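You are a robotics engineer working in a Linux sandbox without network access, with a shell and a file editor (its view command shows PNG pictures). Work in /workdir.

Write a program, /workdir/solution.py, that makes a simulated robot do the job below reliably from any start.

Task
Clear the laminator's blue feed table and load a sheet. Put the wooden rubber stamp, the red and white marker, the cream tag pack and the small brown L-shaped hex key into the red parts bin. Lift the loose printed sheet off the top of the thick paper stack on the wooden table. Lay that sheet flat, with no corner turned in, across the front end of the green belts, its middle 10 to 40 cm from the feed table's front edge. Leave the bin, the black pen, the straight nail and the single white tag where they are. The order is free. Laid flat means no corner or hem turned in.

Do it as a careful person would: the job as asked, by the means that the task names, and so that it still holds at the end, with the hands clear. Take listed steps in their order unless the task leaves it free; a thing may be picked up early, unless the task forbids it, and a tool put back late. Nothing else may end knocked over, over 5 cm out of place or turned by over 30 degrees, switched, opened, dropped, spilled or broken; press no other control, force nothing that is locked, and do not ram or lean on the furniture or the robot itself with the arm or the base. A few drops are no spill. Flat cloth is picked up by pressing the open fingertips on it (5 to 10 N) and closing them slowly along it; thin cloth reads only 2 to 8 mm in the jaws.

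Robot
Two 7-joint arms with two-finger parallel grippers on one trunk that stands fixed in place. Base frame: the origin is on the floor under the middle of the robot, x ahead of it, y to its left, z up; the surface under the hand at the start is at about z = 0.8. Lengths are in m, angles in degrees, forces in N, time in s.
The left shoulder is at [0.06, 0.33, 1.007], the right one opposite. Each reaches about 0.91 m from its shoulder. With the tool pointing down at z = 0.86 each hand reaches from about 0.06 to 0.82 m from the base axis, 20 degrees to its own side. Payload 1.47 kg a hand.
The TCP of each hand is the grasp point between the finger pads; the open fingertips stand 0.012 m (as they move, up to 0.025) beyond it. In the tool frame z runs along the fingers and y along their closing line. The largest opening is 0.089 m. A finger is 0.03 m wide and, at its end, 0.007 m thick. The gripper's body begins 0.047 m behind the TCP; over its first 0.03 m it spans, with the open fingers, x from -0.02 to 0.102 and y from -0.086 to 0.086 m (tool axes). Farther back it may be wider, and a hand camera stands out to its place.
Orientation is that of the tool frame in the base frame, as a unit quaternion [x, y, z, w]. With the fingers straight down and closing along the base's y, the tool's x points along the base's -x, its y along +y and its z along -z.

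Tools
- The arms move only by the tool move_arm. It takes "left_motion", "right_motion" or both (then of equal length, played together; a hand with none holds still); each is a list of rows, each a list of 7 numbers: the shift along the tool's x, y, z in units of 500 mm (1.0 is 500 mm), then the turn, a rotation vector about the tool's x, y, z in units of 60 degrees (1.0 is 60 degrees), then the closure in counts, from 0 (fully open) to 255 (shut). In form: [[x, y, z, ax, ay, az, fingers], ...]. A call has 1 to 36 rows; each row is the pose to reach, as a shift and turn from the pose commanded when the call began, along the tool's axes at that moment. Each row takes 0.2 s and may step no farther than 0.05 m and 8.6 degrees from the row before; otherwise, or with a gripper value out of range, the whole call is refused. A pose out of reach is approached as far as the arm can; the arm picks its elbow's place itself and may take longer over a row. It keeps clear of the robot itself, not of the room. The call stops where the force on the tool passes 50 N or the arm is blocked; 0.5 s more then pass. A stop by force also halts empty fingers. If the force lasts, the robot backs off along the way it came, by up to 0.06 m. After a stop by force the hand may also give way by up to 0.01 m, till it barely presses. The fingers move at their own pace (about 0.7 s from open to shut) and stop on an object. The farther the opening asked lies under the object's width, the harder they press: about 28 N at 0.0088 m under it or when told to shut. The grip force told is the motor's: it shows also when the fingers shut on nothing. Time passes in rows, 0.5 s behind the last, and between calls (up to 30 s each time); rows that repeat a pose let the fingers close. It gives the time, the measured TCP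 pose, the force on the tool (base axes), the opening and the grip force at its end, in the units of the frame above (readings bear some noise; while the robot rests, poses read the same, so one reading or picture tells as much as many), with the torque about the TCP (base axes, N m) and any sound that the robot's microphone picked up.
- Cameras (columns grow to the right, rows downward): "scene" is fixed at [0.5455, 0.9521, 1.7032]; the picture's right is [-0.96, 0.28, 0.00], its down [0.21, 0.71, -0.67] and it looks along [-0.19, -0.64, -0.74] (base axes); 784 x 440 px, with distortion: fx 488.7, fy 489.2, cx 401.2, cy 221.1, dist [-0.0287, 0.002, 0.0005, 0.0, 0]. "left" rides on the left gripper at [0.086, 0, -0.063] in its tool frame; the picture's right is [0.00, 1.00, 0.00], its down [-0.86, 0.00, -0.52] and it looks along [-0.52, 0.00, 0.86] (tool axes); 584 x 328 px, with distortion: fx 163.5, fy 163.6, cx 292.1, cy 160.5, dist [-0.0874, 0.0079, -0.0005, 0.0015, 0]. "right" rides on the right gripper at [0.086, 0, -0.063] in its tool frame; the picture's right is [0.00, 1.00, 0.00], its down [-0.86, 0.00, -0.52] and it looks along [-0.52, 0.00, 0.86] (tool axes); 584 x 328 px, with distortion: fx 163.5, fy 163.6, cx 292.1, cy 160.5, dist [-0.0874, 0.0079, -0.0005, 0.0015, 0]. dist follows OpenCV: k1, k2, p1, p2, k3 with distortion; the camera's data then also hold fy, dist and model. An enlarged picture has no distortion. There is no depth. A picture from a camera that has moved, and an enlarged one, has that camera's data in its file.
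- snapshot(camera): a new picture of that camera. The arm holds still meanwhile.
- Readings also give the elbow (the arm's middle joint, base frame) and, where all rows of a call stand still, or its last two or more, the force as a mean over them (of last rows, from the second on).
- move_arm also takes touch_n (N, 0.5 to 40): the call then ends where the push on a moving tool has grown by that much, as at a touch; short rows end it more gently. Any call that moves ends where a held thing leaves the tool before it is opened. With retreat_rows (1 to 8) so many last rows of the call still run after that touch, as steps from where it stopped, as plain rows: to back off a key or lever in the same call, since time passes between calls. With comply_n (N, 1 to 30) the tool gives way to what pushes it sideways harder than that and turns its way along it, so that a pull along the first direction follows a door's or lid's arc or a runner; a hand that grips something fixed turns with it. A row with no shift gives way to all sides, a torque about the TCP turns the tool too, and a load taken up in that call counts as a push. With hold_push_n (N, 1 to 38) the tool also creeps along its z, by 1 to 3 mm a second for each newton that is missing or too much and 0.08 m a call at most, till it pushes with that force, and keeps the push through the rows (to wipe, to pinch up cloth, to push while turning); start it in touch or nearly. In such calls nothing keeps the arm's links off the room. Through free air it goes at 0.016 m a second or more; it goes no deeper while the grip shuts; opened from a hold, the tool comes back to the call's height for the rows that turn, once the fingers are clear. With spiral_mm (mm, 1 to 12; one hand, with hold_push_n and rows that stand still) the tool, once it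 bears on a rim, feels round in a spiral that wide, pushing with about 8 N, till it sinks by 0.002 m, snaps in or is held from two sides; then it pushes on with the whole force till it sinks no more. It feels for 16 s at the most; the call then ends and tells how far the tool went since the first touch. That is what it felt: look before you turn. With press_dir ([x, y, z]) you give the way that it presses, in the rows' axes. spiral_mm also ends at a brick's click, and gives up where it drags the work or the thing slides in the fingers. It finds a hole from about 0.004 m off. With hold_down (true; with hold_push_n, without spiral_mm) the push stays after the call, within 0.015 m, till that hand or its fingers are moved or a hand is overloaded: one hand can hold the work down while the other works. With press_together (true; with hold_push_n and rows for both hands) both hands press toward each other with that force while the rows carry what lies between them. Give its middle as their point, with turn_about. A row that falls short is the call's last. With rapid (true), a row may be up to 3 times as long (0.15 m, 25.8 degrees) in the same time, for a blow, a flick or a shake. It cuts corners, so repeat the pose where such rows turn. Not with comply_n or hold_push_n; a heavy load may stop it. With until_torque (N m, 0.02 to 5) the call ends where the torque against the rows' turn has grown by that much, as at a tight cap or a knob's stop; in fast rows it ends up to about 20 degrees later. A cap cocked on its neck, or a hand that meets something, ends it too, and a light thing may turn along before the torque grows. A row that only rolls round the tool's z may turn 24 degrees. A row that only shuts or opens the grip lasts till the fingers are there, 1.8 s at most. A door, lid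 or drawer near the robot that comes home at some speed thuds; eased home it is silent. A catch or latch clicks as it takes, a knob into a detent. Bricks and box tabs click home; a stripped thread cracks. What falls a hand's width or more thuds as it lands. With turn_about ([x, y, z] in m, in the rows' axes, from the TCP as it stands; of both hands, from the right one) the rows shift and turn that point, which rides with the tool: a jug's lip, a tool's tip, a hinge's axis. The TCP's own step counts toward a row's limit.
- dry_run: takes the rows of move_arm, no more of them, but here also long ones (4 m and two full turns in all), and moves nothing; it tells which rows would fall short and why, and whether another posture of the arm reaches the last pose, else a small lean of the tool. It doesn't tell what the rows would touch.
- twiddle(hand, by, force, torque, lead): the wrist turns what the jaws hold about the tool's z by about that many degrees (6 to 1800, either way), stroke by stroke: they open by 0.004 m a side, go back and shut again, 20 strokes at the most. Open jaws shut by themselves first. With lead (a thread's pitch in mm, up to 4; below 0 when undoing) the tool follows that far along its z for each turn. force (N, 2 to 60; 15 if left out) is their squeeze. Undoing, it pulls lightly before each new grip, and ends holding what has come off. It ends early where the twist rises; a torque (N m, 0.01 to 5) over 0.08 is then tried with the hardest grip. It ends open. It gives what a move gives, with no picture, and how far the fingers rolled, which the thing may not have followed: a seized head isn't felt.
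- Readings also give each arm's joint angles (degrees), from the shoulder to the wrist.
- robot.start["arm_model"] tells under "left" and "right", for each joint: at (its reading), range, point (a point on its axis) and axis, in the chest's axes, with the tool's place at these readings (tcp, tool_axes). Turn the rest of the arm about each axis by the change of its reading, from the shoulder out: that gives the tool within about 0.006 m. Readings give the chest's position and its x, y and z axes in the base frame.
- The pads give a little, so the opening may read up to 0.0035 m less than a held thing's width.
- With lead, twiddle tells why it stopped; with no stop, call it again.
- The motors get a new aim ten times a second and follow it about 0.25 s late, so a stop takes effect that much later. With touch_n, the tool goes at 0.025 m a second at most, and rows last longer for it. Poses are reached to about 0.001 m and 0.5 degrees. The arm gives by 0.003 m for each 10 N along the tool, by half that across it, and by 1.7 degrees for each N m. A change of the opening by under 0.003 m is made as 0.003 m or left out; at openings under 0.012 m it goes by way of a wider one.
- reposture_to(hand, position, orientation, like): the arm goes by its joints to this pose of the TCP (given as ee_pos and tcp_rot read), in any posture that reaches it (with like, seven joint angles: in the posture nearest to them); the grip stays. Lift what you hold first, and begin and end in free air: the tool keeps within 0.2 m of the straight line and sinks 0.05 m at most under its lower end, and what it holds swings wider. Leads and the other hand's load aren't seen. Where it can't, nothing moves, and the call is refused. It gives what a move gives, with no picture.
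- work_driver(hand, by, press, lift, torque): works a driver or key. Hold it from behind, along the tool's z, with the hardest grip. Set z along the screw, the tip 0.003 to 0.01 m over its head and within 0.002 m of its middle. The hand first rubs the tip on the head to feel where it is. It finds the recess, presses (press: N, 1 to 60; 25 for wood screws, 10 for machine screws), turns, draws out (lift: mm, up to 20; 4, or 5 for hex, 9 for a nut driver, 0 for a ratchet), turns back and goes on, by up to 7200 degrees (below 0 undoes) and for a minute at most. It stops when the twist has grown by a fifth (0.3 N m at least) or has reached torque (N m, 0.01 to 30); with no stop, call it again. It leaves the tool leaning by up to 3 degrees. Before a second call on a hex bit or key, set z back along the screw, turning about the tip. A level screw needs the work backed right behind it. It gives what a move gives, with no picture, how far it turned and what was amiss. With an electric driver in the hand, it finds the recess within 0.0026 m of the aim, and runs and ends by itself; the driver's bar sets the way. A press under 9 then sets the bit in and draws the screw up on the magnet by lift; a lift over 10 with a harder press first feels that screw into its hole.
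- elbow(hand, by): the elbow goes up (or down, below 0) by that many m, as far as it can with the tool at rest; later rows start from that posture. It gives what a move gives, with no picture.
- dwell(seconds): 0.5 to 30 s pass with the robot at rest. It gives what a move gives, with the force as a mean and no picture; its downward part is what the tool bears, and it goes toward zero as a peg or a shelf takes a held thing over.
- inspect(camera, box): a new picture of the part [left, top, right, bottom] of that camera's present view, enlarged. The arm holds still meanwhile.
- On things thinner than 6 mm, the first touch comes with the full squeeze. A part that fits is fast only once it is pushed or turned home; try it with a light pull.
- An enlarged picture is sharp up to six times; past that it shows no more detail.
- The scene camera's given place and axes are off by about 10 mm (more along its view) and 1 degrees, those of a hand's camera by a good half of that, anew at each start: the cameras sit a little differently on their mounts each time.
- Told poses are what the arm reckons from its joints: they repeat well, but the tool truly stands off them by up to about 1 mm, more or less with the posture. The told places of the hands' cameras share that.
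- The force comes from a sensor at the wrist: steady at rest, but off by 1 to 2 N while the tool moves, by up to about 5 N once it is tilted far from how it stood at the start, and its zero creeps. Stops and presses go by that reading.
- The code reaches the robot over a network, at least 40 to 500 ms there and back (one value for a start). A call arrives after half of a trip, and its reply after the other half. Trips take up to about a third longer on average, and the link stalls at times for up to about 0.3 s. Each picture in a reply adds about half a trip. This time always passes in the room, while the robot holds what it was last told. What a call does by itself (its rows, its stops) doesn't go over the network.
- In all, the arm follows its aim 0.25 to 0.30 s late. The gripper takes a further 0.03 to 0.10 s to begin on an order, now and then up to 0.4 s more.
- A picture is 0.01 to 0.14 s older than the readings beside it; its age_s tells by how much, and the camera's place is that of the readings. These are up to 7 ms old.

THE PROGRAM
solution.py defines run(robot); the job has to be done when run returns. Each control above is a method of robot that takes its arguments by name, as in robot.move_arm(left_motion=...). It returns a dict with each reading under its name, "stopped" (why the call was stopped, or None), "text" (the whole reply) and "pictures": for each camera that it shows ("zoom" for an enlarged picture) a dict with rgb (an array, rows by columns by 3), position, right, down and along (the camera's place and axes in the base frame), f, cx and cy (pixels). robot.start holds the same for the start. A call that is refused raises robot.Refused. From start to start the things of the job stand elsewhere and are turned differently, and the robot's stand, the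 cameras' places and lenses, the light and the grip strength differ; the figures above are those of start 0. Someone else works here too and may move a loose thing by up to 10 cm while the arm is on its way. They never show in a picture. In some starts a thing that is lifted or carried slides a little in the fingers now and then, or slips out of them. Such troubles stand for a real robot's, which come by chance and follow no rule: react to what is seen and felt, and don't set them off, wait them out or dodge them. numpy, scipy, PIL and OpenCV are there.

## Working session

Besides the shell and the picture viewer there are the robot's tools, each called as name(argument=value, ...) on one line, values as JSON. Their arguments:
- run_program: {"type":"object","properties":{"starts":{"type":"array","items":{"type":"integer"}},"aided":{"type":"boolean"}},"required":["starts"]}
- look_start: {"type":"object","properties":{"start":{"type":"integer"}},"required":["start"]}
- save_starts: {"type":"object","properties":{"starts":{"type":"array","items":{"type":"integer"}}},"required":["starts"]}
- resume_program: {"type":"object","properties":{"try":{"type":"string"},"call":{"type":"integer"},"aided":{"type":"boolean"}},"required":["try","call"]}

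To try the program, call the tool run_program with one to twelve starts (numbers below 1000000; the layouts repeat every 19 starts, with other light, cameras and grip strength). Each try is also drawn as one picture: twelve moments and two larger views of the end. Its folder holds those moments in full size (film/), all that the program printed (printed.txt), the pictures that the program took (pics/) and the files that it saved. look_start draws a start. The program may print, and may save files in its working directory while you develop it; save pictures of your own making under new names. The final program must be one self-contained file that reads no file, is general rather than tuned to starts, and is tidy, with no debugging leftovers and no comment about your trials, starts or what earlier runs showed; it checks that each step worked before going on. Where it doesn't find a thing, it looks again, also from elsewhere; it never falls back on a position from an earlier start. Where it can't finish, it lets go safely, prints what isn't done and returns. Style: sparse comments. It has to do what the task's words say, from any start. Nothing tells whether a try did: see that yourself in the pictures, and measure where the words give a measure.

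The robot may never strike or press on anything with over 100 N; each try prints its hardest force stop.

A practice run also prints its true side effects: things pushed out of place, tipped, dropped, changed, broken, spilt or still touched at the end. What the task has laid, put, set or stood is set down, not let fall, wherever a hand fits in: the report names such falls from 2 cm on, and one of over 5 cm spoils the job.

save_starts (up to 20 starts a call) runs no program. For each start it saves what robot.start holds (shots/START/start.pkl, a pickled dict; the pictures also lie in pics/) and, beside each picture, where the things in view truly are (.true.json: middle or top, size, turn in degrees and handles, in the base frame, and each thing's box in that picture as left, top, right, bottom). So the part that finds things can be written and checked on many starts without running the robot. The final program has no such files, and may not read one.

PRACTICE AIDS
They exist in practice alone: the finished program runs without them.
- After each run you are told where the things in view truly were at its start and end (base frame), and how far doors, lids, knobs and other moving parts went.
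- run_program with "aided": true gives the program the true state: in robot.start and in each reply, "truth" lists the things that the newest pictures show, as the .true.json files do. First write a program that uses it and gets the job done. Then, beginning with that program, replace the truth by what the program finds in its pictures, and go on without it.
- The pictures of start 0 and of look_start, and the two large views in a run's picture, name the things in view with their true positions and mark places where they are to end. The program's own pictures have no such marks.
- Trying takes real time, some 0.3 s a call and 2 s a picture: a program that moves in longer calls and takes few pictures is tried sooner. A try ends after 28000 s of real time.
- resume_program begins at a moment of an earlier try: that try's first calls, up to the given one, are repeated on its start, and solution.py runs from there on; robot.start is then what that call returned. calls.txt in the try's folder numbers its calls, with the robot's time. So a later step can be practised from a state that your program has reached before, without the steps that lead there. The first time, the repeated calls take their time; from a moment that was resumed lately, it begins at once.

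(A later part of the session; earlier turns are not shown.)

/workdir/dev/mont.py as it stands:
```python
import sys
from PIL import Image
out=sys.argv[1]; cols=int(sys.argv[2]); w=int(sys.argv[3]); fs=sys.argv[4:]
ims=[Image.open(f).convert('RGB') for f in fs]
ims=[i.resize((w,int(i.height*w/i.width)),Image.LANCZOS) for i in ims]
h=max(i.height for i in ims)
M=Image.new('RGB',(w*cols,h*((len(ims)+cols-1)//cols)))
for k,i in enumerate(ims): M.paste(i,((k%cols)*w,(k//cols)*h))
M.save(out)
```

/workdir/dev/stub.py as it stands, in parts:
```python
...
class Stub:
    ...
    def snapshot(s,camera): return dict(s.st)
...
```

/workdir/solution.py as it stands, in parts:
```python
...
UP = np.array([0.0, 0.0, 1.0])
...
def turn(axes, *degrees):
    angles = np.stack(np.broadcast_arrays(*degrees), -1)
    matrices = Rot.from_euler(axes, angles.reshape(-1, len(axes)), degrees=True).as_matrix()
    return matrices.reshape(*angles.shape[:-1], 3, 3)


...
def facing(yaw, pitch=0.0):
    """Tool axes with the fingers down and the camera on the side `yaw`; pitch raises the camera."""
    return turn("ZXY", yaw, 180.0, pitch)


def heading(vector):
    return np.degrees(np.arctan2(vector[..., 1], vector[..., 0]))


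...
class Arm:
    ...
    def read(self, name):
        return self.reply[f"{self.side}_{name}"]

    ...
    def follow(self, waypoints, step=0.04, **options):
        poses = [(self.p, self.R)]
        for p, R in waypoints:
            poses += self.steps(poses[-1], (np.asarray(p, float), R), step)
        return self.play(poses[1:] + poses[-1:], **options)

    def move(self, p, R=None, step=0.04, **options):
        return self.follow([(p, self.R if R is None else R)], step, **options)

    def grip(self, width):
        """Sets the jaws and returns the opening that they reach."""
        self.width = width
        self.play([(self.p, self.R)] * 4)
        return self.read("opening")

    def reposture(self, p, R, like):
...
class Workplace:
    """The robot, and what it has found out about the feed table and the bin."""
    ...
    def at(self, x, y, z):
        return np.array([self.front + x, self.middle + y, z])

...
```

```bash
cd /workdir && cat src/e_plan.py src/f_job.py src/z_run.py
```

```text
# ---------------------------------------------------------------- planning

BIN_FLOOR, BIN_RIM = TABLE + 0.004, TABLE + 0.126
BIN_WALLS = [((s * inner, s * 0.4), (-0.118, 0.4), top) for s in (-1, 1) for inner, top in ((0.068, 0.04), (0.07, 0.126))]
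BIN_WALLS += [((s * 0.062, s * 0.4), (-0.118, -0.11), 0.126) for s in (-1, 1)]
BIN_WALLS += [((-0.4, 0.4), (0.099, 0.4), 0.126), ((-0.4, 0.4), (-0.4, -0.108), 0.065)]


def clearance(points, obstacles):
    """Least distance of each set of points from boxes that stand on the table, given as (bulk, pose)."""
    least = np.full(len(points), 0.05, np.float32)
    x, y, z = np.ascontiguousarray(np.moveaxis(points, -1, 0), np.float32)
    for bulk, pose in obstacles:
        px, py, pz, c, s = np.float32([*pose[:3], np.cos(np.radians(pose[3])), np.sin(np.radians(pose[3]))])
        u, v = (x - px) * c + (y - py) * s, (y - py) * c - (x - px) * s
        for xs, ys, top in bulk:
            du, dv = (abs(w - (a + b) / 2) - abs(b - a) / 2 for w, (a, b) in ((u, xs), (v, ys)))
            least = np.minimum(least, np.maximum(np.maximum(du, dv), z - (pz + top)).min(1))
    return least


def reach_left(p, R, side="left"):
    """What is left of the arm's reach and of the wrist's roll at tool poses, the lesser, as a length."""
    along = R[..., 2]
    wrist = p - 0.247 * along - SHOULDER[side]
    ahead = (wrist * along).sum(-1)
    stretch = np.hypot(ahead, np.linalg.norm(wrist - ahead[..., None] * along, axis=-1) - 0.076)
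    roll = abs(wrap(heading(R[..., 0]) - heading(p - SHOULDER[side])))
    return np.minimum(0.646 - stretch, (150 - roll) * 0.001)


def carry(points, p, R):
    return p[:, None] + points @ R.transpose(0, 2, 1)


@dataclass
class Plan:
    """How a thing is gripped (TCP and axes in its own frame) and where the hand lets it go in the bin."""
    shape: Shape
    hold: tuple
    gape: float
    ajar: float
    release: tuple
    lift: float
    rest: np.ndarray
    margins: np.ndarray
    cost: float

    def grasp(self, pose):
        return placed(self.hold[0], pose), turn("Z", pose[3]) @ self.hold[1]


def grips(shape, spin, pitch, along):
    width, height = shape.grip
    R = facing(spin if shape.round else 180 * np.round(spin / 180), pitch)
    room = height - 0.0015 - 0.016 * abs(np.sin(np.radians(pitch)))
    depth = np.minimum(0.012, room / np.cos(np.radians(pitch)))
    return np.c_[along, 0 * along, height + 0 * along] + R[..., 2] * (depth - fingertip(width))[:, None], R


def plan_transfer(shape, pose, around, bin_pose, stored, gape, hold=None, seed=0):
    """Searches grip and place together for the most room round the hand and the least fall."""
    ajar = shape.grip[0] + (0.008 if shape.grip[0] > 0.01 else 0.016)
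    parts = hand_parts(gape)
    open_hand, pads, loose_hand = np.vstack(parts), len(parts[0]) * 2, np.vstack(hand_parts(ajar))
    (x0, x1), (y0, y1), top = shape.bulk[0]
    foot = path(*[(x, y, 0) for x, y in ((x0, y0), (x1, y0), (x1, y1), (x0, y1), (x0, y0))], spacing=0.012)
    inside = [(other.bulk, at) for other, at in stored if other is not KEY]
    walls = [(BIN_WALLS, bin_pose)]
    wanted_y = {KEY: 0.06, MARKER: 0.06, PACK: -0.01}.get(shape, -0.07)

    def judge(a):
        x, y, yaw, tilt, roll, drop = a[3:]
        n = len(x)
        if hold is None:
            q, S = grips(shape, *a[:3])
            p, R = placed(q, pose), turn("Z", pose[3]) @ S
            hand = carry(open_hand, p, R)
            picking = np.minimum(clearance(hand, around), hand[:, pads:, 2].min(1) - pose[2] - 0.004)
            reach = np.minimum(reach_left(p, R), reach_left(p + 0.14 * UP, R))
        else:
            q, S, picking, reach = np.tile(hold[0], (n, 1)), np.tile(hold[1], (n, 1, 1)), np.full(n, 0.05), 0.05
        lying = turn("ZYX", yaw, tilt, roll)
        spot = placed(np.c_[x, y, np.full(n, BIN_FLOOR - TABLE)], bin_pose)
        p, R = spot + (lying @ q[..., None])[..., 0], lying @ S
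        hand, thing = carry(loose_hand, p, R), carry(foot, spot, lying)
        raised = drop + BIN_FLOOR - np.minimum(hand[..., 2].min(1), thing[..., 2].min(1))
        p, hand, thing = p + raised[:, None] * UP, hand + raised[:, None, None] * UP, thing + raised[:, None, None] * UP
        lift = BIN_RIM + 0.02 - BIN_FLOOR - drop
        reach = np.minimum(reach, np.minimum(reach_left(p, R), reach_left(p + lift[:, None] * UP, R)))
        margins = np.array([picking, clearance(hand, walls + inside), clearance(thing, walls), reach])
        squeeze = np.array([0.003, 0.0, 0.004, 0.0])[:, None] - margins
        squeeze = np.vstack([squeeze, -0.004 - clearance(thing, inside)]) / 0.004
        cost = (np.exp(squeeze.clip(max=1)) + 3 * (squeeze - 1).clip(0)).sum(0)
        cost += (raised / 0.03) ** 2 + (raised - 0.014).clip(0) * 40 + 1.2 * abs(y - wanted_y)
        cost += (a[1] / 110) ** 2 + 3 * abs(a[2]) + (shape.bulk[-1][2] / 0.078) ** 2 * (tilt ** 2 + roll ** 2) / 100
        return cost, margins, (q, S), (p, R), lift, np.c_[spot[:, :2], np.full(n, BIN_FLOOR), yaw]

    bounds = [(-269, 269), shape.pitch, shape.along, (-0.05, 0.05), (-0.09, 0.08), (-200, 200), (-35, 35), (-14, 14), (0, 0.04)]
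    best = min((differential_evolution(lambda a: judge(a)[0], bounds, strategy="randtobest1bin", popsize=22, maxiter=100,
                                       tol=0.005, seed=3 * seed + k, polish=False, vectorized=True, updating="deferred")
                for k in range(3)), key=lambda found: found.fun).x
    cost, margins, (q, S), (p, R), lift, rest = judge(best[:, None])
    plan_transfer.best = best  #dbg
    return Plan(shape, (q[0], S[0]), gape, ajar, (p[0], R[0]), lift[0], rest[0], margins[:, 0], cost[0])


def fixtures(front, middle):
    """The side guide, its clamps, and the wooden table with the stack."""
    bulk = [((0.15, 0.62), (0.246, 0.28), 0.05), ((0.2, 0.5), (0.25, 0.45), 0.075), ((-0.1, 1.0), (0.33, 1.0), 0.26)]
    return bulk, np.array([front, middle, TABLE, 0.0])


# ---------------------------------------------------------------- the workplace

THINGS = {"hex key": [KEY], "marker": [MARKER], "tag pack": [PACK], "stamp": [STAMP]}
# Looks at the table, in its own frame: TCP, camera side, pitch, and the patches (x range, y range) to enlarge.
LOOKS = [((0.27, -0.06, 1.12), -90, 20, [((0.05, 0.49), (-0.36, -0.12)), ((0.05, 0.49), (-0.18, 0.06))]),
         ((0.27, 0.08, 1.12), 90, 20, [((0.05, 0.49), (0.02, 0.26))])]
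MORE_LOOKS = [((0.14, 0.0, 1.12), 0, 25, [((0.16, 0.46), (-0.37, 0.05)), ((0.16, 0.46), (-0.05, 0.37))]),
              ((0.42, -0.2, 1.1), -50, 30, [((0.42, 0.8), (-0.37, -0.1))]),
              ((0.45, 0.12, 1.12), 40, 30, [((0.42, 0.8), (0.1, 0.37))])]
BIN_LOOK = ((0.42, 0.0, 1.06), -10, 35)


class Workplace:
    """The robot, and what it has found out about the feed table and the bin."""

    def __init__(self, robot):
        self.robot = robot
        self.left, self.right = Arm(robot, "left"), Arm(robot, "right")
        self.eye = Eye(self.left)
        self.front = self.middle = self.bin = None

    def at(self, x, y, z):
        return np.array([self.front + x, self.middle + y, z])

    def patch(self, x, y, z=(TABLE, TABLE + 0.02)):
        return block(x, y, z) + self.at(0, 0, 0)

    def rise(self, arm, height=1.0):
        if arm.p[2] < height:
            arm.move([*arm.p[:2], height])

    def stand(self, spot, yaw, pitch):
        """Brings the left hand to a place to look from; empty fingers open on the way."""
        self.rise(self.left)
        if self.left.width:
            self.left.width = OPEN
        pose = self.at(*spot), facing(yaw, pitch)
        if not self.left.move(*pose):
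            self.left.reposture(*pose, like=[10, -10, 0, 100, 0, 100, yaw / 2])
        print("   stand", yaw, self.left.read("joint angles"), self.left.read("elbow"))  #dbg

    def look(self, points=None, held=()):
        view = self.eye.look(points)
        view.hand += held
        return colours(view, self.eye.white)

    def find_table(self):
        pictures = self.robot.start["pictures"]
        found = rough_table(View(pictures["left"])) or rough_table(View(pictures["right"]))
        self.right.move([0.3, -0.5, 1.25])
        self.left.reposture([0.42, 0.15, 1.24], facing(-90, 20), like=[30, -10, 0, 100, 0, 90, -50])
        for y, yaw in ((0.15, -90), (0.3, -90), (0.0, -90), (0.1, 90)):
            if found is None:
                self.left.move([0.35, y, 1.25], facing(yaw, 10))
                found = rough_table(self.eye.look())
        if found is None:
            raise Trouble("the feed table is not in sight")
        self.front, self.middle = found

        views = []
        for spot, yaw, pitch in (((0.25, 0.0, 0.99), -150, 0), LOOKS[0][:3], BIN_LOOK, ((0.15, -0.05, 1.25), 0, 20),
                                 ((0.25, -0.05, 0.98), 60, 10), LOOKS[1][:3]):
            self.stand(spot, yaw, pitch)
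            views.append(self.eye.look())
        self.eye.white = table_white(views, *found)
        self.eye.mount, self.middle = calibrate(views, self.eye.white, *found)
        self.front = front_edge([views[1], views[-1]], self.front, self.middle)
        print("table", self.front, self.middle, self.eye.mount * 1000, self.eye.white)  #dbg
        self.bin = self.spot_bin([colours(view, self.eye.white) for view in views[1:4]])

    def spot_bin(self, views):
        found = find_shape(views, BIN, lambda pose: pose[0] > self.front + 0.2 and abs(pose[1] - self.middle) < 0.35)
        if found is None:
            raise Trouble("the parts bin is not in sight")
        return found[0]

    def measure_bin(self, held=list):
        """Measures the bin's place anew and returns the picture; `held` gives the bulk of what the hand holds."""
        self.stand(*BIN_LOOK)
        view = self.look(BIN.boxes(self.bin + [0, 0, 0.015, 0])[0], held())
        view.votes["red"][view.classes["wood"] | view.classes["cream"] | view.cover(self.contents(), 0.02)] = 0
        pose = refine([view], BIN, self.bin, 0.004)[0]
        print("   bin", pose, likeness([view], BIN, pose))  #dbg
        self.bin = pose if likeness([view], BIN, pose) > 0.3 else self.spot_bin([self.look(None, held())])
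        return view

    def contents(self):
        return [placed(block((-0.05, 0.05), (-0.08, 0.09), (0.0, 0.02)), self.bin)]


# ---------------------------------------------------------------- clearing the table

class Clearing:
    """Moves the four loose things into the bin with the left hand."""

    def __init__(self, place):
        self.place, self.arm = place, place.left
        self.lying, self.stored = {}, {}

    def on_table(self, points, wide=False):
        x, y = points[..., 0] - self.place.front, points[..., 1] - self.place.middle
        bin_x, bin_y = np.moveaxis(abs(points[..., :2] - self.place.bin[:2]), -1, 0)
        return (x > 0.02) & (y > -0.37) & (y < (0.37 if wide else 0.245)) & ((bin_x > 0.075) | (bin_y > 0.118))

    def on_plate(self, points):
        x, y = points[..., 0] - self.place.front, points[..., 1] - self.place.middle
        return self.on_table(points) & (x > 0.096) & (y < 0.238) & (y > -0.35)

    def bulk_besides(self, name):
        boxes = [box for other, (shape, pose) in self.lying.items() if other != name for box in shape.boxes(pose)]
        return boxes + BIN.boxes(self.place.bin)

    def recognise(self, views, name, area, wide=False):
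        """A thing's way of lying and its pose within an area (x0, y0, x1, y1), or None."""
        if name == "hex key":
            found = find_key(views, area, self.bulk_besides(name), self.on_plate)
            print("   key quality", found and found[1])  #dbg
            return found and (KEY, found[0])
        for view in views:
            view.votes["red"][view.cover(BIN.boxes(self.place.bin), 0.005)] = 0

        def allowed(pose):
            return self.on_table(pose, wide) and area[0] < pose[0] < area[2] and area[1] < pose[1] < area[3]

        found = [(match[1], shape, match[0]) for shape in THINGS[name] if (match := find_shape(views, shape, allowed))]
        return max(found, key=lambda item: item[0])[1:] if found else None

    def survey(self):
        """Finds what lies on the table, and looks from more places for what should be there."""
        place, views = self.place, []
        area = [*place.at(0.02, -0.37, 0)[:2], *place.at(0.8, 0.37, 0)[:2]]
        for looks in (LOOKS[::-1] if self.arm.R[1, 0] > 0 else LOOKS, MORE_LOOKS):
            for spot, yaw, pitch, patches in looks:
                place.stand(spot, yaw, pitch)
                views += [place.look(place.patch(*patch)) for patch in patches]
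            self.lying = {}
            for name in reversed(THINGS):
                found = self.recognise(views, name, area, looks is MORE_LOOKS)
                if found:
                    self.lying[name] = found
            print("survey", {name: pose for name, (_, pose) in self.lying.items()})  #dbg
            if all(name in self.lying or name in self.stored for name in THINGS):
                break
        for name in self.lying:
            self.stored.pop(name, None)

    def plan(self, name, seed, hold=None, gape=None):
        shape, pose = self.lying[name]
        around = [(other.bulk, at) for other, at in self.lying.values() if other not in (shape, KEY)]
        around += [(BIN.bulk, self.place.bin), fixtures(self.place.front, self.place.middle)]
        for spare in (0.02, 0.011):
            plan = plan_transfer(shape, pose, around, self.place.bin, list(self.stored.values()),
                                 gape or max(shape.grip[0], 0.006) + spare, hold, seed)
            print("plan", name, np.round(plan_transfer.best * [1, 1, 1e3, 1e3, 1e3, 1, 1, 1, 1e3]), np.round(plan.margins * 1000), round(plan.cost, 2))  #dbg
            if plan.margins[0] > 0.004:
                break
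        return plan

    def choose(self, tries):
        """The first thing with room round it, those that failed before coming last."""
        plans = {}
        for name in sorted((name for name in THINGS if name in self.lying and tries[name] < 5), key=tries.get):
            plans[name] = self.plan(name, tries[name])
            if plans[name].margins[0] > 0.003:
                return name, plans[name]
        return max(plans.items(), key=lambda item: item[1].margins[0], default=(None, None))

    def holding(self, shape):
        return max(shape.grip[0] - 0.006, 0.0006) < self.arm.read("opening") < shape.grip[0] + 0.006

    def held(self, plan):
        axes = self.arm.R @ plan.hold[1].T
        return [(box - plan.hold[0]) @ axes.T + self.arm.p for box in plan.shape.boxes(np.zeros(4))]

    def pick(self, name, plan):
        arm, (shape, pose) = self.arm, self.lying[name]
        p, R = plan.grasp(pose)
        self.place.rise(arm)
        arm.width = plan.gape
        if not arm.follow([([*p[:2], max(p[2] + 0.1, 0.985)], R), (p + 0.07 * UP, R)]):
            raise Trouble(f"cannot get over the {name}")
        view = self.place.look(np.vstack([box + pad for box in shape.boxes(pose) for pad in block((-0.02, 0.02), (-0.02, 0.02), (0,))]))
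        found = self.recognise([view], name, np.r_[pose[:2] - 0.06, pose[:2] + 0.06], wide=True)
        print("close", name, found and (found[1] - pose) * [1000, 1000, 1000, 1])  #dbg
        if not found or found[0] is not shape or np.linalg.norm(found[1][:2] - pose[:2]) > 0.01:
            raise Trouble(f"the {name} is no longer where it lay")
        twist = 0 if shape.round else wrap(found[1][3] - pose[3], 180 if shape is PACK else 360)
        if abs(twist) > 12:
            raise Trouble(f"the {name} has been turned")
        p, R = plan.grasp(np.r_[found[1][:3], pose[3] + twist])
        arm.move(p + 0.05 * UP, R)
        if arm.move(p + 0.004 * UP, touch_n=6):
            arm.move(p - (0.004 if shape is KEY else 0) * UP, step=0.001, touch_n=3)
        print("   down", arm.p - p, arm.read("wrist_force"))  #dbg
        if arm.p[2] > p[2] + 0.004:
            raise Trouble(f"the fingers met something beside the {name}")
        if arm.reply["stopped"]:
            arm.move([*p[:2], arm.p[2] + 0.0006], R)
        arm.grip(0.0)
        print("   gripped", arm.p - p, arm.read("opening"), arm.read("wrist_force"))  #dbg
        if not self.holding(shape):
            raise Trouble(f"the fingers missed the {name}")
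        arm.follow([(arm.p + 0.02 * UP, R)], step=0.01)
        arm.move(p + (BIN_RIM + 0.02 - TABLE) * UP, step=0.025)
        print("   lifted", arm.read("opening"), arm.read("wrist_force"), arm.read("joint angles"), arm.read("elbow"))  #dbg
        if not self.holding(shape):
            raise Trouble(f"the {name} slipped out")

    def put(self, name, plan):
        arm, shape = self.arm, plan.shape
        for attempt in range(3):
            p, R = plan.release
            top = p + plan.lift * UP
            level = max(top[2], arm.p[2]) + 0.01
            there = arm.follow([([*arm.p[:2], level], arm.R), ([*top[:2], level], R), (top, R)], step=0.03)
            if not self.holding(shape):
                raise Trouble(f"the {name} slipped out")
            view = self.place.look(None, self.held(plan))
            view.votes["red"][view.cover(self.place.contents(), 0.02)] = 0
            print("   over bin", likeness([view], BIN, self.place.bin), arm.read("joint angles"), arm.read("elbow"))  #dbg
            if there and likeness([view], BIN, self.place.bin) > 0.1:
                arm.move(p + 0.012 * UP, touch_n=5) and arm.move(p, step=0.002, touch_n=3)
                print("   put", arm.p - p, arm.read("opening"), arm.read("wrist_force"))  #dbg
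                if not self.holding(shape):
                    raise Trouble(f"the {name} slipped out")
                if arm.p[2] < p[2] + 0.022:
                    arm.grip(plan.ajar)
                    self.stored[name] = shape, plan.rest
                    arm.move(arm.p + 0.03 * UP, step=0.008)
                    arm.move(top + 0.02 * UP, R)
                    return
            self.place.measure_bin(lambda: self.held(plan))
            plan = self.plan(name, attempt + 1, plan.hold, plan.gape)
        p, R = plan.grasp(self.lying[name][1])
        arm.follow([([*p[:2], 1.0], R), (p + 0.06 * UP, R)])
        arm.move(p, touch_n=3)
        raise Trouble(f"there is no way down into the bin for the {name}")

    def let_go(self):
        """Opens the fingers a little where they stand and lifts the hand."""
        self.arm.grip(min(self.arm.read("opening") + 0.012, OPEN))
        self.place.rise(self.arm)

    def run(self):
        tries = dict.fromkeys(THINGS, 0)
        while True:
            self.survey()
            name, plan = self.choose(tries)
            if name is None:
                return [f"the {name} is not in the bin" for name in THINGS if name not in self.stored]
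            tries[name] += 1
            try:
                self.pick(name, plan)
                self.put(name, plan)
            except Trouble as trouble:
                print(f"Trying again: {trouble}.")
                self.let_go()
            self.place.measure_bin()


def run(robot):
    import sys; sys.stdout = open("log.txt", "w", 1); np.set_printoptions(precision=4, suppress=True, linewidth=200)  #dbg
    place = Workplace(robot)
    place.find_table()
    print(Clearing(place).run())
```

```bash
cd /workdir && ls dev runs && cat dev/e6.py dev/ld.py && cat shots/0/pics/*scene*.true.json 2>/dev/null | head -c 5000; ls shots/0 shots/0/* start0/pics
```

```text
dev:
cal.py
col.py
e1.py
e2.py
e3.py
e4.py
e5.py
e6.py
g.py
g2.py
g3.py
g4.py
kin.py
ld.py
lib0.py
m12.npy
mont.py
place0.py
stub.py
t1.py
t2.py

runs:
002_start17
003_start12
004_start12
005_start1
005_start13
006_start0
006_start1
006_start13
006_start14
006_start16
006_start2
006_start5
006_start8
007_start0
008_start1
008_start12
008_start13
008_start14
008_start4
008_start5
009_start1
009_start12
009_start5
010_start12
010_start13
010_start4
010_start8
def run(robot):
    import sys; sys.stdout = open("log.txt", "w", 1); np.set_printoptions(precision=4, suppress=True, linewidth=200)
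    place = Workplace(robot); place.find_table(); c=Clearing(place); c.survey(); arm=place.left
    def truth(n):
        r=robot.snapshot(camera='left'); t=[t for t in r['truth'] if t['name']==n]
        return t and (np.round((np.array(t[0]['centre'])-arm.p)@arm.R*1000,1),t[0]['tilt'])
    def tp(n):
        t=[t for t in robot.snapshot(camera='left')['truth'] if t['name']==n][0]; return np.r_[t['centre'][:2],TABLE,t['yaw']]
    def best(pose,q,S):
        p=placed(q,pose); R=turn('Z',pose[3])@S
        return p,max((R,turn('Z',180)@R) if R[2,2]<-0.999 else (R,),key=lambda R:-abs(wrap(heading(R[:,0])-heading(p-SHOULDER['left']))))
    if place.front>0.22:
        pose=c.lying['tag pack'][1]
        for k,(off,pitch,dz) in enumerate([(0,0,-0.006),(0.027,27,0),(0,25,-0.004),(0.012,15,-0.004),(0,0,0),(0.027,10,0)]*2):
            pose[3]=wrap(pose[3],180)
            q,S=grips(PACK,np.zeros(1),np.array([pitch*1.0]),np.array([off*1.0])); p,R=best(pose,q[0]+dz*UP,S[0])
            arm.width=0.06; arm.move(p+0.1*UP,R); arm.move(p,step=0.02); arm.grip(0); n=0
            for n in range(3):
                if not (arm.move(p+0.15*UP,step=0.025) and arm.move(p+0.02*UP,step=0.025)): break
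            print('RES pack',off,pitch,dz,n,arm.read('opening'),truth('outsize tag pack'))
            if arm.read('opening')>0.01: arm.move(p,touch_n=3)
            arm.grip(0.06); arm.move(p+0.12*UP); pose=tp('outsize tag pack')
        return
    pose=c.lying['hex key'][1]
    for k,(mode,push,shut,pitch) in enumerate([('A',5,0,0),('A',12,0,0),('A',5,0.002,0),('A',5,0,15),('C',5,0,0),('D',5,0,0),('A',12,0.002,0),('A',5,0,0)]):
        gape={'A':0.016,'C':0.036,'D':0.068}[mode]
        S=facing(90 if mode=='D' else (0 if abs(wrap(pose[3]))<100 else 180),pitch)
        g={'A':(0.003,0,0),'C':(-0.02,0.009,0),'D':(0,0.006,0)}[mode]
        q=np.array(g)-S[:,2]*0.0255+0.016*np.sin(np.radians(pitch))*UP
        p,R=best(pose,q,S); arm.width=gape
        if k==0: arm.move([*p[:2],0.985],R)
        arm.move(p+0.07*UP,R)
        view=place.look(np.vstack([box+pad for box in KEY.boxes(pose) for pad in block((-0.03,0.03),(-0.03,0.03),(0,))]))
        f=c.recognise([view],'hex key',np.r_[pose[:2]-0.07,pose[:2]+0.07])
        if f: pose=f[1]
        p,R=best(pose,q,S); arm.move(p+0.004*UP,R,step=0.02)
        arm.move(p-0.012*UP,step=0.001,touch_n=3)
        arm.play([(arm.p,arm.R)]*4,hold_push_n=push)
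        arm.width=shut; arm.play([(arm.p,arm.R)]*6,hold_push_n=push); p=arm.measured()[0]
        o=[arm.read('opening'),arm.read('finger_force')]
        arm.move(p+0.018*UP,R,step=0.01); t0=truth('hex key'); n=0
        for n in range(4):
            if not arm.follow([(p+0.018*UP,turn('Z',30)@R),(p+0.018*UP,turn('Z',-30)@R),(p+0.018*UP,R)]): break
        print('RES',mode,push,shut,pitch,o,n,arm.read('opening'),t0,truth('hex key'))
        arm.move(p+0.003*UP,R,step=0.01); arm.grip(gape); arm.move(p+0.03*UP)
exec(''.join(open(f'/workdir/src/{n}.py').read() for n in('a_head','c_view','d_see')))
import pickle,glob,time,json
from PIL import Image
np.set_printoptions(precision=1,suppress=True,linewidth=220)
def load(i):
    D=pickle.load(open(f'/workdir/runs/006_start{i}/D.pkl','rb')); T=D.pop('truth'); x0,y0,_=T['feed belts']['top']; xf=x0-0.25
    V={k:View(d[0]) for k,d in D.items()}
    for k,d in D.items(): V[k].hand=[q@d[2].T+d[1] for q in hand_parts(d[3])[:5]]
    white=table_white([V['A'],V['B']],xf,y0)
    m,mid=calibrate([V[k] for k in('A','B','C','D','Az0','Az1','Bz0','Cz0','S1')],white,xf,y0)
    for v in V.values(): v.correct(m); colours(v,white)
    return V,T,xf,y0,white,m,mid
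def tpose(T,n): return np.r_[T[n]['centre'][:2],TABLE,T[n]['yaw']]
def draw(v,shape,pose,img=None,k=3,col=(255,255,0)):
    if img is None: img=cv2.resize(v.rgb,None,fx=k,fy=k,interpolation=cv2.INTER_CUBIC)
    for ps in shape.parts.values():
        for p in ps:
            uv=(v.project(placed(p,pose))+0.5)*k-0.5
            cv2.polylines(img,[cv2.convexHull(np.round(uv).astype(np.int32))],True,col,1)
    return img
def classimg(v):
    c=v.classes; o=np.zeros((v.h,v.w,3),np.uint8)+60
    for n,col in dict(white=(220,220,220),cream=(255,240,150),wood=(170,110,40),red=(255,0,0)).items(): o[c[n]]=col
    o[v.hidden]=o[v.hidden]//2+np.array([0,0,100],np.uint8)
    return o
def save(ims,cols,f='/workdir/m.png'):
    ims=[np.dstack([i]*3) if i.ndim==2 else i for i in ims]
    h=max(i.shape[0] for i in ims); w=max(i.shape[1] for i in ims)
    M=np.zeros((h*((len(ims)+cols-1)//cols),w*cols,3),np.uint8)
    for k,i in enumerate(ims): M[k//cols*h:k//cols*h+i.shape[0],k%cols*w:k%cols*w+i.shape[1]]=i
    Image.fromarray(M).save(f)
{"time_s": 0.0, "things": [{"name": "rubber stamp", "centre": [0.51, -0.108, 0.84], "size": [0.062, 0.032, 0.078], "yaw": -102.0, "tilt": 0, "foot_top_z": [0.801, 0.879], "handles": [[0.51, -0.108, 0.862]], "box": [292, 128, 308, 159]}, {"name": "parts bin", "centre": [0.73, 0.11, 0.864], "size": [0.15, 0.235, 0.125], "yaw": 0.0, "tilt": 0, "foot_top_z": [0.802, 0.927], "handles": [[0.73, -0.004, 0.866]], "box": [174, 150, 260, 269]}, {"name": "hex key", "centre": [0.545, 0.225, 0.803], "size": [0.049, 0.049, 0.003], "yaw": 74.0, "tilt": 0, "foot_top_z": [0.801, 0.805], "box": [296, 237, 319, 253]}, {"name": "outsize tag pack", "centre": [0.335, -0.037, 0.819], "size": [0.092, 0.039, 0.036], "yaw": -83.0, "tilt": 0, "foot_top_z": [0.801, 0.837], "box":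 [356, 135, 382, 169]}, {"name": "marker pen", "centre": [0.44, -0.02, 0.809], "size": [0.135, 0.02, 0.018], "yaw": 0.0, "tilt": 0, "foot_top_z": [0.8, 0.818], "box": [307, 159, 358, 174]}, {"name": "printed sheet", "centre": [0.395, 0.711, 1.048], "corners": [[0.59, 0.518, 1.048], [0.499, 0.966, 1.048], [0.2, 0.905, 1.048], [0.291, 0.457, 1.048]], "top_z": 1.048, "own_corners": [[0.2, 0.905, 1.048], [0.291, 0.457, 1.048], [0.59, 0.518, 1.048], [0.499, 0.966, 1.048]], "lies_open": 1.0, "box": [290, 227, 634, 453]}, {"name": "feed belts", "top": [0.44, 0.115, 0.802], "size": [0.48, 0.32], "yaw": -90.0}]}shots/0/start.pkl

shots/0:
pics
start.pkl

shots/0/pics:
000_left.json
000_left.png
000_left.true.json
000_right.json
000_right.png
000_right.true.json
000_scene.json
000_scene.png
000_scene.true.json

start0/pics:
000_left.json
000_left.png
000_right.json
000_right.png
000_scene.json
000_scene.png
```

View /workdir/start0/pics/000_scene.png

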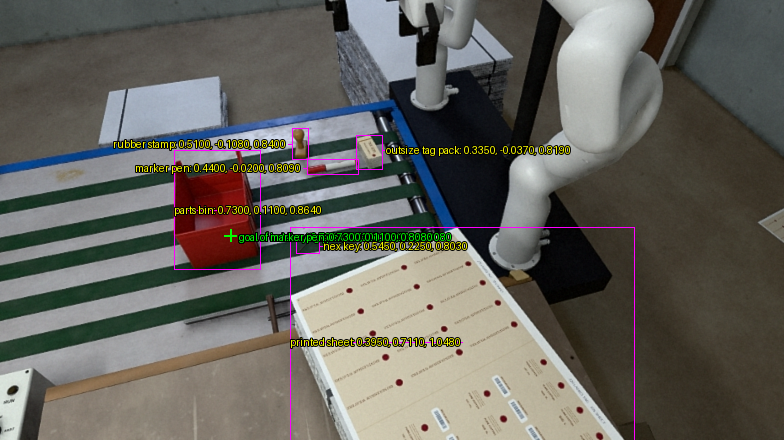

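```bash
cd /workdir && for d in runs/008_* runs/009_*; do echo $d; tail -n 1 $d/calls.txt | cut -c1-150; tail -n 2 $d/log.txt | cut -c1-200; grep table $d/log.txt | cut -c1-200; done; cat dev/kin.py | head -60; cat dev/e3.py | head -50
```

```text
runs/008_start1
127 264.3 s inspect
survey {}
[]
table 0.19300000000000006 0.21429050517842 [10.532   1.8018  3.1366  2.0073 -0.5973  3.1392] [0.9605 1.     1.0658]
runs/008_start12
205 413.5 s inspect
survey {'hex key': array([  0.3725,  -0.0625,   0.801 , -58.551 ])}
['the hex key is not in the bin']
table 0.19100000000000006 0.11499639024438077 [ -1.3898  -0.0272 -10.3572  -4.1175   4.5046   0.504 ] [0.9881 1.     1.0585]
runs/008_start13
239 438.9 s inspect
survey {'tag pack': array([   0.6378,    0.1272,    0.801 , -182.4911])}
['the tag pack is not in the bin']
table 0.2400000000000001 0.06503558278301884 [-0.2875  5.2637  6.4722 -1.4118 -0.7455 -3.3452] [1.0251 1.     1.0454]
runs/008_start14
168 393.2 s inspect
survey {'hex key': array([   0.4372,    0.3756,    0.801 , -126.3499])}
['the hex key is not in the bin']
table 0.19100000000000006 0.16528232363881812 [ 4.0938 -2.3863  8.5051  0.9167  4.0319  4.8447] [1.077  1.     1.0054]
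runs/008_start4
135 250.7 s inspect
survey {}
['the hex key is not in the bin']
table 0.19100000000000006 0.1651631465514033 [ -0.7519   2.3561  10.8284 -10.8352  -8.3586   3.8968] [1.082  1.     0.9477]
runs/008_start5
168 361.5 s inspect
survey {'hex key': array([  0.4224,   0.2778,   0.801 , 164.8776])}
['the hex key is not in the bin']
table 0.19100000000000006 0.16610541724635203 [ -3.9476  -4.7914 -15.5076 -22.0953   8.4565   6.1819] [1.008  1.     0.9933]
runs/009_start1
115 163.5 s move_arm
  T time_s: 154.6 left_ee_pos: [0.5849, 0.3145, 0.8264] left_tcp_rot: [0.433, 0.901, 0.001, 0.001] left_wrist_force: [-1.8, 0.0, 4.3] left_mean force: [-1.45, -0.06, 3.86] left_moment: [-0.04, 0.09, -
RES push 4 0.026 touch 0.8265 f0 4.3 z1 0.8263 f1 4.0 open 0.0031 0.0031 (array([ 0.0006,  0.0089, -0.024 ]), 0, [0.831, 0.835])
table 0.19300000000000006 0.21428973445191643 [10.4598  1.7896  3.3917  1.9902 -0.4893  3.0381] [0.9605 1.     1.0657]
runs/009_start12
115 151.0 s move_arm
   stop left stopped in row 5 (left hand): the held thing left the tool; the commanded pose is now the  [0.3733, -0.0675, 0.8546] [0.2, 0.2, 0.1] 0.0
RES push 4 0.026 touch 0.8263 f0 4.1 z1 0.8265 f1 3.2 open 0.0032 0.0 (array([-0.0173,  0.0085, -0.0516]), 178, [0.8, 0.805])
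table 0.19100000000000006 0.11499639024438077 [ -1.3898  -0.0272 -10.3572  -4.1175   4.5046   0.504 ] [0.9881 1.     1.0585]
runs/009_start5
113 167.8 s move_arm
  T time_s: 158.6 left_ee_pos: [0.4177, 0.2784, 0.8264] left_tcp_rot: [0.992, -0.127, 0.0, 0.002] left_wrist_force: [-1.8, -0.1, 4.8] left_mean force: [-1.51, -0.03, 4.42] left_moment: [0.14, 0.11, 0.
RES push 4 0.026 touch 0.8265 f0 4.8 z1 0.8262 f1 4.7 open 0.0031 0.0031 (array([ 0.0024, -0.0081, -0.024 ]), 0, [0.831, 0.835])
table 0.19100000000000006 0.16598057230947263 [ -4.1103  -4.5995 -15.2588 -21.8691   8.7795   6.0068] [1.008  1.     0.9932]
import numpy as np, pickle
from scipy.spatial.transform import Rotation as Rot
from scipy.optimize import least_squares
S=pickle.load(open('/workdir/shots/0/start.pkl','rb'))
CH=np.array(S['chest position'])
def fk(hand,q,full=False):
    m=S['arm_model'][hand]; R=np.eye(3); t=np.zeros(3); pts=[]
    for a,p,q0,qq in zip(m['axis'],m['point'],m['at'],q):
        a=np.array(a);a=a/np.linalg.norm(a);p=np.array(p)
        pts.append(R@p+t+CH)
        Ri=Rot.from_rotvec(a*np.radians(qq-q0)).as_matrix()
        t=R@(p-Ri@p)+t; R=R@Ri
    P=R@np.array(m['tcp'])+t+CH; A=R@np.array(m['tool_axes']).T
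    return (P,A,pts) if full else (P,A)
def ik(hand,p,R,q0,w=1e-4):
    m=S['arm_model'][hand]; lo,hi=np.array(m['range']).T
    def f(q):
        P,A=fk(hand,q)
        return np.r_[P-p,0.3*Rot.from_matrix(A@R.T).as_rotvec(),w*np.radians(q-q0)]
    r=least_squares(f,np.clip(q0,lo+2.1,hi-2.1),bounds=(lo+2,hi-2),x_scale=50)
    return r.x,np.linalg.norm(r.fun[:6])
def frame(z,x):
    z=np.array(z,float);z/=np.linalg.norm(z);x=np.array(x,float);x-=z*(x@z);x/=np.linalg.norm(x)
    return np.c_[x,np.cross(z,x),z]
def project(c,P):
    d=np.array(P)-c['position']; z=d@c['along']
    x,y=d@c['right']/z,d@c['down']/z
    k=c.get('dist',np.zeros(5)); r2=x*x+y*y; g=1+k[0]*r2+k[1]*r2*r2
    return np.array([c['cx']+c['f']*x*g,c['cy']+c['f']*y*g])
def tilted(yaw,pitch):
    return down(yaw)@Rot.from_euler('y',pitch,degrees=True).as_matrix()
def run(robot):
    b=B(robot)
    b.jump('right',[0.25,-0.55,1.25],down(-90),like=[-40,-20,0,90,0,100,40])
    b.jump('left',[0.4,0.2,1.15],down(-90),like=[25,-10,0,100,0,100,60])
    b.go('right',[0.42,-0.2,1.2],tilted(-90,-60))
    print(b.cmd['right'])
    for yaw in (-90,0):
        for g in (0,100,150,255):
            b.go('left',[0.42,0.12,1.15],down(yaw),grip=g,hold=5)
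            c=b.r.snapshot(camera='right')['pictures']['right'] if g==0 else c
            u=project(c,[0.42,0.12,1.22])
            b.zoom('right',[float(u[0]-90),float(u[1]-50),float(u[0]+90),float(u[1]+50)],f'g{yaw}_{g}')
            if yaw==0: b.snap('left',f'f{g}')
    b.go('right',[0.25,-0.55,1.25],down(-90))
    for i,(p,yaw,pit) in enumerate([([0.66,0.13,1.08],0,-10),([0.66,0.15,1.05],-90,0),([0.66,0.0,0.98],-90,0)]):
        b.go('left',p,tilted(yaw,pit)); c=b.snap('left',f'w{i}')
        u=project(c,[0.73,0.11,0.88])
        b.zoom('left',[float(max(0,u[0]-130)),float(max(0,u[1]-100)),float(min(583,u[0]+130)),float(min(327,u[1]+100))],f'w{i}z')
```

```bash
cd /workdir && cat > dev/e7.py <<'EOF'
def slant(pitch, yaw=0.0):
    return turn("ZX", yaw, 90 - pitch) @ facing(0)

def run(robot):
    import sys, pickle; sys.stdout = open("log.txt", "w", 1); np.set_printoptions(precision=3, suppress=True, linewidth=200)
    robot.start = dict(robot.dwell(seconds=0.5), pictures=robot.snapshot(camera='left')['pictures'])
    place = Workplace(robot); arm = place.left
    def T(n='printed sheet'):
        t=[t for t in robot.snapshot(camera='scene')['truth'] if t['name']==n]
        return t[0] if t else None
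    def show(tag):
        t=T(); c=np.array(t['corners']) if t else None
        print(tag, arm.p, arm.read('opening'), arm.read('joint angles'), arm.read('elbow'), t and (np.array(t['centre']), c[np.argsort(c[:,1])].tolist(), t['lies_open'], t['top_z']))
    b=T('feed belts')['top']; place.front, place.middle = b[0]-0.25, b[1]
    c=np.array(T()['corners']); c=c[np.argsort(c[:,1])]; edge=c[:2].mean(0); yaw=heading(c[2:].mean(0)-edge)-90
    arm.width=0.043
    arm.move(place.at(0.25,0.1,1.15), facing(0))
    arm.reposture(place.at(0.25,0.15,1.15), slant(0,yaw), like=[10,0,0,120,-70,100,45]); show('pre')
    R=slant(0,yaw)
    arm.move(edge-0.07*R[:,2],R); arm.move(edge-0.002*R[:,2],touch_n=3); arm.grip(0); show('pinch')
    x=0.23
    arm.follow([(edge+0.04*UP,R)],step=0.012); show('lift')
    arm.follow([(place.at(x,0.3,1.22),slant(0,yaw/2)),(place.at(x,0.2,1.36),slant(10))],step=0.02); show('high')
    arm.follow([(place.at(x,0.05,1.36),slant(30))],step=0.02); show('off')
    arm.follow([(place.at(x,0.0,1.27),slant(50))],step=0.02); show('hang')
    arm.follow([(place.at(x,0.0,1.2),slant(50))],step=0.02); show('touch')
    for y,z in ((-0.07,1.12),(-0.14,1.02),(-0.18,0.92),(-0.195,0.86),(-0.2,0.84)):
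        arm.follow([(place.at(x,y,z),slant(58))],step=0.015); show('lay')
    arm.grip(0.03); show('open')
    arm.follow([(arm.p+[0,-0.04,0.01],slant(70))],step=0.006); show('out')
    arm.move(arm.p+0.15*UP,facing(0)); show('end')
EOF
cat src/[a-y]_*.py dev/e7.py > solution.py
```

```text
(no output)
```

resume_program(try="008_start1", call=127, aided=true)

```text
start 1: the program ran to its end; ended at 313 s after 37 calls; force stops 0; side effects: none; picture: runs/011_start1/film.png
truly, at the start (base frame, m): rubber stamp middle [0.5, 0.326, 0.84], turned -81.0 degrees; parts bin middle [0.73, 0.21, 0.864], turned 0.0 degrees; hex key middle [0.587, 0.32, 0.803], turned -29.0 degrees; outsize tag pack middle [0.322, 0.209, 0.819], turned -11.0 degrees; marker pen middle [0.468, 0.05, 0.809], turned 161.0 degrees; printed sheet middle [0.395, 0.811, 1.048], its own corners [[0.2, 1.005, 1.048], [0.291, 0.557, 1.048], [0.59, 0.618, 1.048], [0.499, 1.066, 1.048]], 100% lying open; feed belts top [0.44, 0.215, 0.802], turned -90.0 degrees
truly, at the end (base frame, m): rubber stamp middle [0.709, 0.204, 0.852], turned 175.0 degrees; parts bin middle [0.73, 0.21, 0.864], turned 0.0 degrees; hex key middle [0.77, 0.27, 0.807], turned -96.0 degrees; outsize tag pack middle [0.729, 0.161, 0.833], turned 0.0 degrees; marker pen middle [0.742, 0.224, 0.814], turned 119.0 degrees; printed sheet middle [0.423, 0.229, 0.802], its own corners [[0.272, 0.459, 0.802], [0.269, 0.002, 0.802], [0.574, -0.001, 0.802], [0.577, 0.456, 0.802]], 100% lying open; feed belts top [0.44, 0.215, 0.802], turned -90.0 degrees; front belt roller middle [0.254, 0.216, 0.774], turned to 0.0 degrees (shut 0.0, open 360.0)
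truly, parts that move: front belt roller turns from 0 (shut) to 360 (open) degrees: 0 at the start, 0 to 0 on the way, 0 at the end; side guide slides from 0 (shut) to 30 (open) mm: 0 at the start, 0 to 0 on the way, 0 at the end; guide clamp screw turns from 0 (shut) to 180 (open) degrees: 0 at the start, 0 to 0 on the way, 0 at the end; conveyor belts slides from 0 (shut) to 500000 (open) mm: 0 at the start, 0 to 0 on the way, 0 at the end
```

```bash
cd /workdir && cat runs/011_start1/log.txt | cut -c1-330; ls runs/011_start1 runs/011_start1/pics | head -60
```

```text
pre [0.44  0.365 1.15 ] 0.0424 [32.8, 7.9, -2.3, 110.6, -66.3, 126.1, 36.2] [0.1392, 0.282, 1.29] (array([0.395, 0.811, 1.048]), [[0.291, 0.557, 1.048], [0.59, 0.618, 1.048], [0.2, 1.005, 1.048], [0.499, 1.066, 1.048]], 1.0, 1.048)
pinch [0.441 0.586 1.048] 0.0016 [14.9, 6.3, -15.9, 129.5, -81.1, 96.2, 45.9] [0.143, 0.323, 1.293] (array([0.395, 0.811, 1.044]), [[0.291, 0.557, 1.043], [0.59, 0.617, 1.043], [0.2, 1.005, 1.043], [0.499, 1.065, 1.043]], 1.0, 1.048)
lift [0.441 0.588 1.088] 0.0016 [15.0, 1.7, -15.7, 128.2, -82.6, 97.9, 40.5] [0.1211, 0.328, 1.298] (array([0.395, 0.81 , 1.058]), [[0.291, 0.558, 1.091], [0.59, 0.618, 1.086], [0.2, 1.002, 1.043], [0.499, 1.063, 1.043]], 1.0, 1.093)
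high [0.42  0.415 1.36 ] 0.0016 [29.5, -12.4, -0.3, 98.7, -80.8, 119.4, 1.2] [0.05, 0.3359, 1.304] (array([0.417, 0.583, 1.214]), [[0.572, 0.418, 1.364], [0.268, 0.42, 1.373], [0.26, 0.729, 1.043], [0.565, 0.738, 1.043]], 0.73, 1.373)
off [0.42  0.265 1.36 ] 0.0016 [37.5, 11.4, 9.3, 56.8, -70.8, 139.7, 0.7] [0.141, 0.257, 1.2839] (array([0.422, 0.345, 1.159]), [[0.572, 0.271, 1.365], [0.268, 0.273, 1.37], [0.269, 0.345, 1.158], [0.578, 0.386, 0.938]], 0.24, 1.37)
hang [0.42  0.215 1.27 ] 0.0016 [32.3, 6.6, 10.2, 64.5, -40.3, 131.0, 21.4] [0.127, 0.2771, 1.2921] (array([0.417, 0.281, 1.055]), [[0.573, 0.218, 1.271], [0.268, 0.226, 1.277], [0.565, 0.306, 0.825], [0.26, 0.317, 0.833]], 0.23, 1.277)
touch [0.42  0.215 1.2  ] 0.0016 [30.4, -0.5, 9.4, 84.6, -34.3, 119.2, 28.8] [0.098, 0.298, 1.3] (array([0.419, 0.32 , 1.01 ]), [[0.573, 0.216, 1.199], [0.268, 0.218, 1.201], [0.572, 0.362, 0.96], [0.267, 0.373, 0.946]], 0.36, 1.201)
lay [0.42  0.145 1.12 ] 0.0016 [31.6, 1.7, 11.1, 91.8, -24.7, 107.7, 39.7] [0.1059, 0.29, 1.2981] (array([0.42 , 0.293, 0.974]), [[0.269, 0.136, 1.111], [0.573, 0.138, 1.115], [0.573, 0.373, 0.912], [0.267, 0.383, 0.901]], 0.56, 1.12)
lay [0.42  0.075 1.02 ] 0.0016 [34.9, 11.4, 14.0, 95.5, -23.2, 98.3, 50.9] [0.1411, 0.2581, 1.2841] (array([0.419, 0.253, 0.936]), [[0.269, 0.064, 1.009], [0.572, 0.065, 1.011], [0.572, 0.36, 0.898], [0.266, 0.368, 0.887]], 0.68, 1.019)
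lay [0.42  0.035 0.92 ] 0.0016 [37.1, 21.3, 14.7, 98.3, -24.2, 88.0, 58.7] [0.1749, 0.227, 1.2621] (array([0.423, 0.227, 0.825]), [[0.572, 0.026, 0.913], [0.268, 0.03, 0.914], [0.58, 0.447, 0.802], [0.275, 0.453, 0.802]], 0.95, 0.92)
lay [0.42 0.02 0.86] 0.0016 [40.6, 27.6, 11.6, 98.9, -24.5, 81.7, 61.7] [0.1909, 0.204, 1.2431] (array([0.423, 0.228, 0.808]), [[0.572, 0.008, 0.851], [0.269, 0.011, 0.852], [0.578, 0.453, 0.802], [0.273, 0.457, 0.802]], 1.0, 0.86)
lay [0.42  0.015 0.84 ] 0.0016 [41.0, 30.0, 11.4, 98.6, -25.0, 79.9, 62.8] [0.197, 0.1972, 1.235] (array([0.423, 0.227, 0.805]), [[0.571, 0.001, 0.833], [0.27, 0.004, 0.832], [0.577, 0.453, 0.802], [0.272, 0.456, 0.802]], 1.0, 0.84)
open [0.42  0.015 0.84 ] 0.0296 [41.0, 30.0, 11.4, 98.6, -25.0, 79.9, 62.8] [0.197, 0.1972, 1.235] (array([0.423, 0.23 , 0.806]), [[0.574, 0.001, 0.824], [0.269, 0.004, 0.826], [0.577, 0.457, 0.802], [0.272, 0.459, 0.802]], 1.0, 0.832)
out [ 0.42  -0.025  0.85 ] 0.0296 [38.3, 26.7, 13.8, 100.6, -19.5, 70.7, 60.7] [0.1908, 0.2109, 1.2459] (array([0.423, 0.229, 0.802]), [[0.574, -0.001, 0.802], [0.269, 0.002, 0.802], [0.577, 0.456, 0.802], [0.272, 0.459, 0.802]], 1.0, 0.802)
end [ 0.42  -0.025  1.   ] 0.0296 [29.5, 5.9, 15.8, 104.5, -1.7, 69.8, 45.7] [0.123, 0.2779, 1.2928] (array([0.423, 0.229, 0.802]), [[0.574, -0.001, 0.802], [0.269, 0.002, 0.802], [0.577, 0.456, 0.802], [0.272, 0.459, 0.802]], 1.0, 0.802)
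runs/011_start1:
calls.txt
film
film.png
log.txt
pics
printed.txt
solution.py

runs/011_start1/pics:
157_zoom.json
157_zoom.png
160_left.json
160_left.png
161_scene.json
161_scene.png
162_scene.json
162_scene.png
165_scene.json
165_scene.png
169_scene.json
169_scene.png
171_scene.json
171_scene.png
173_scene.json
173_scene.png
175_scene.json
175_scene.png
177_scene.json
177_scene.png
179_scene.json
179_scene.png
181_scene.json
181_scene.png
183_scene.json
183_scene.png
185_scene.json
185_scene.png
187_scene.json
187_scene.png
189_scene.json
189_scene.png
191_scene.json
191_scene.png
193_scene.json
193_scene.png
195_scene.json
195_scene.png
```

View /workdir/runs/011_start1/film.png

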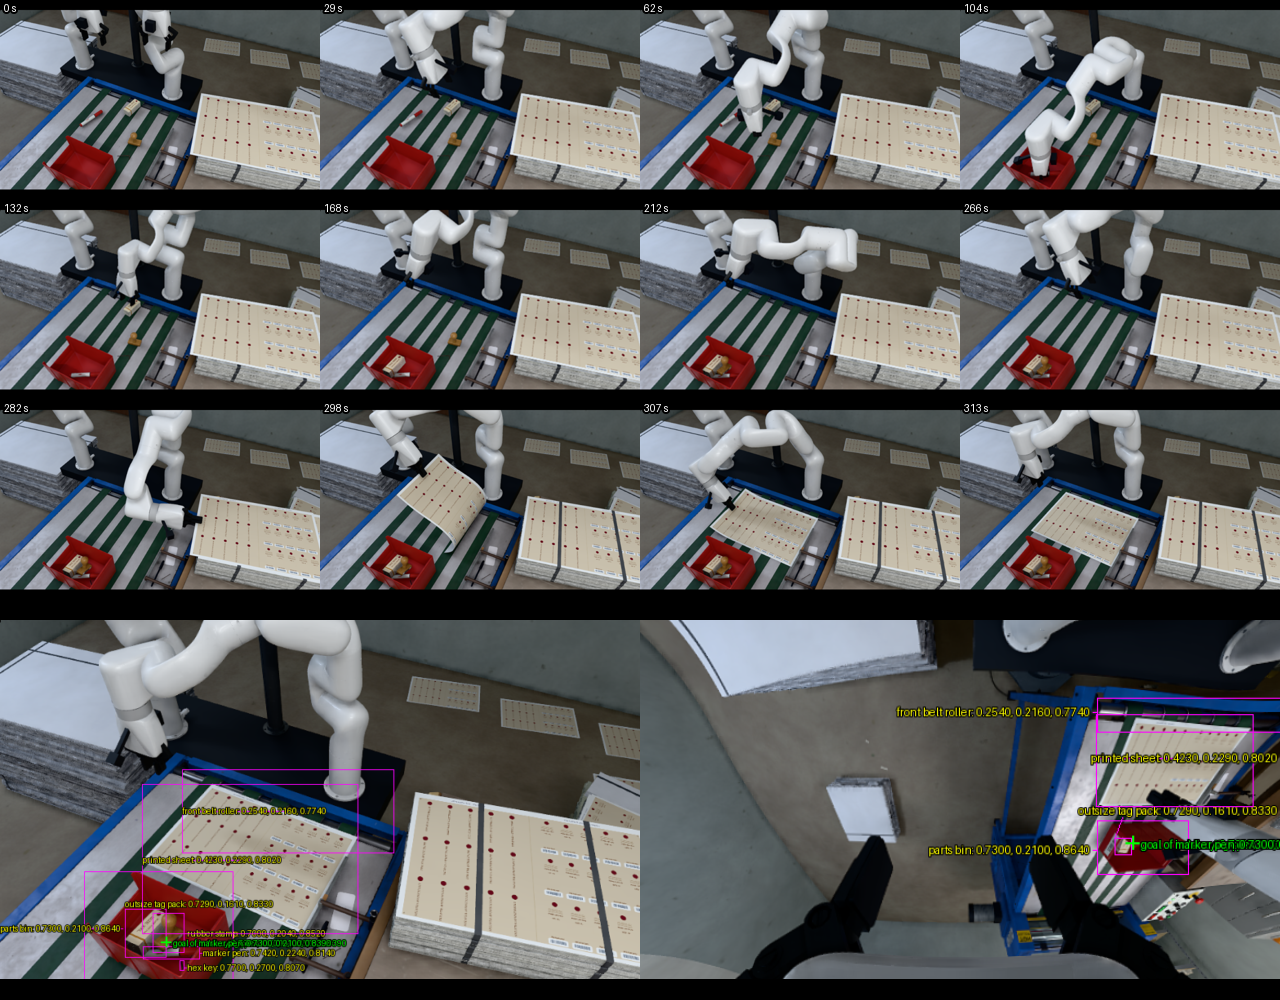

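```bash
cd /workdir && P=runs/011_start1/pics; python3 dev/mont.py m.png 3 520 $P/173_scene.png $P/175_scene.png $P/177_scene.png $P/179_scene.png $P/181_scene.png $P/183_scene.png $P/185_scene.png $P/189_scene.png $P/191_scene.png; cat runs/011_start1/calls.txt | sed -n '125,135p'; cat runs/011_start1/printed.txt | head
```

```text
125 258.6 s inspect
126 264.2 s move_arm
127 264.3 s inspect
128 265.6 s dwell
129 265.7 s snapshot
130 265.9 s snapshot
131 266.2 s snapshot
132 269.9 s move_arm
133 273.8 s reposture_to
134 273.9 s snapshot
135 275.9 s move_arm
```

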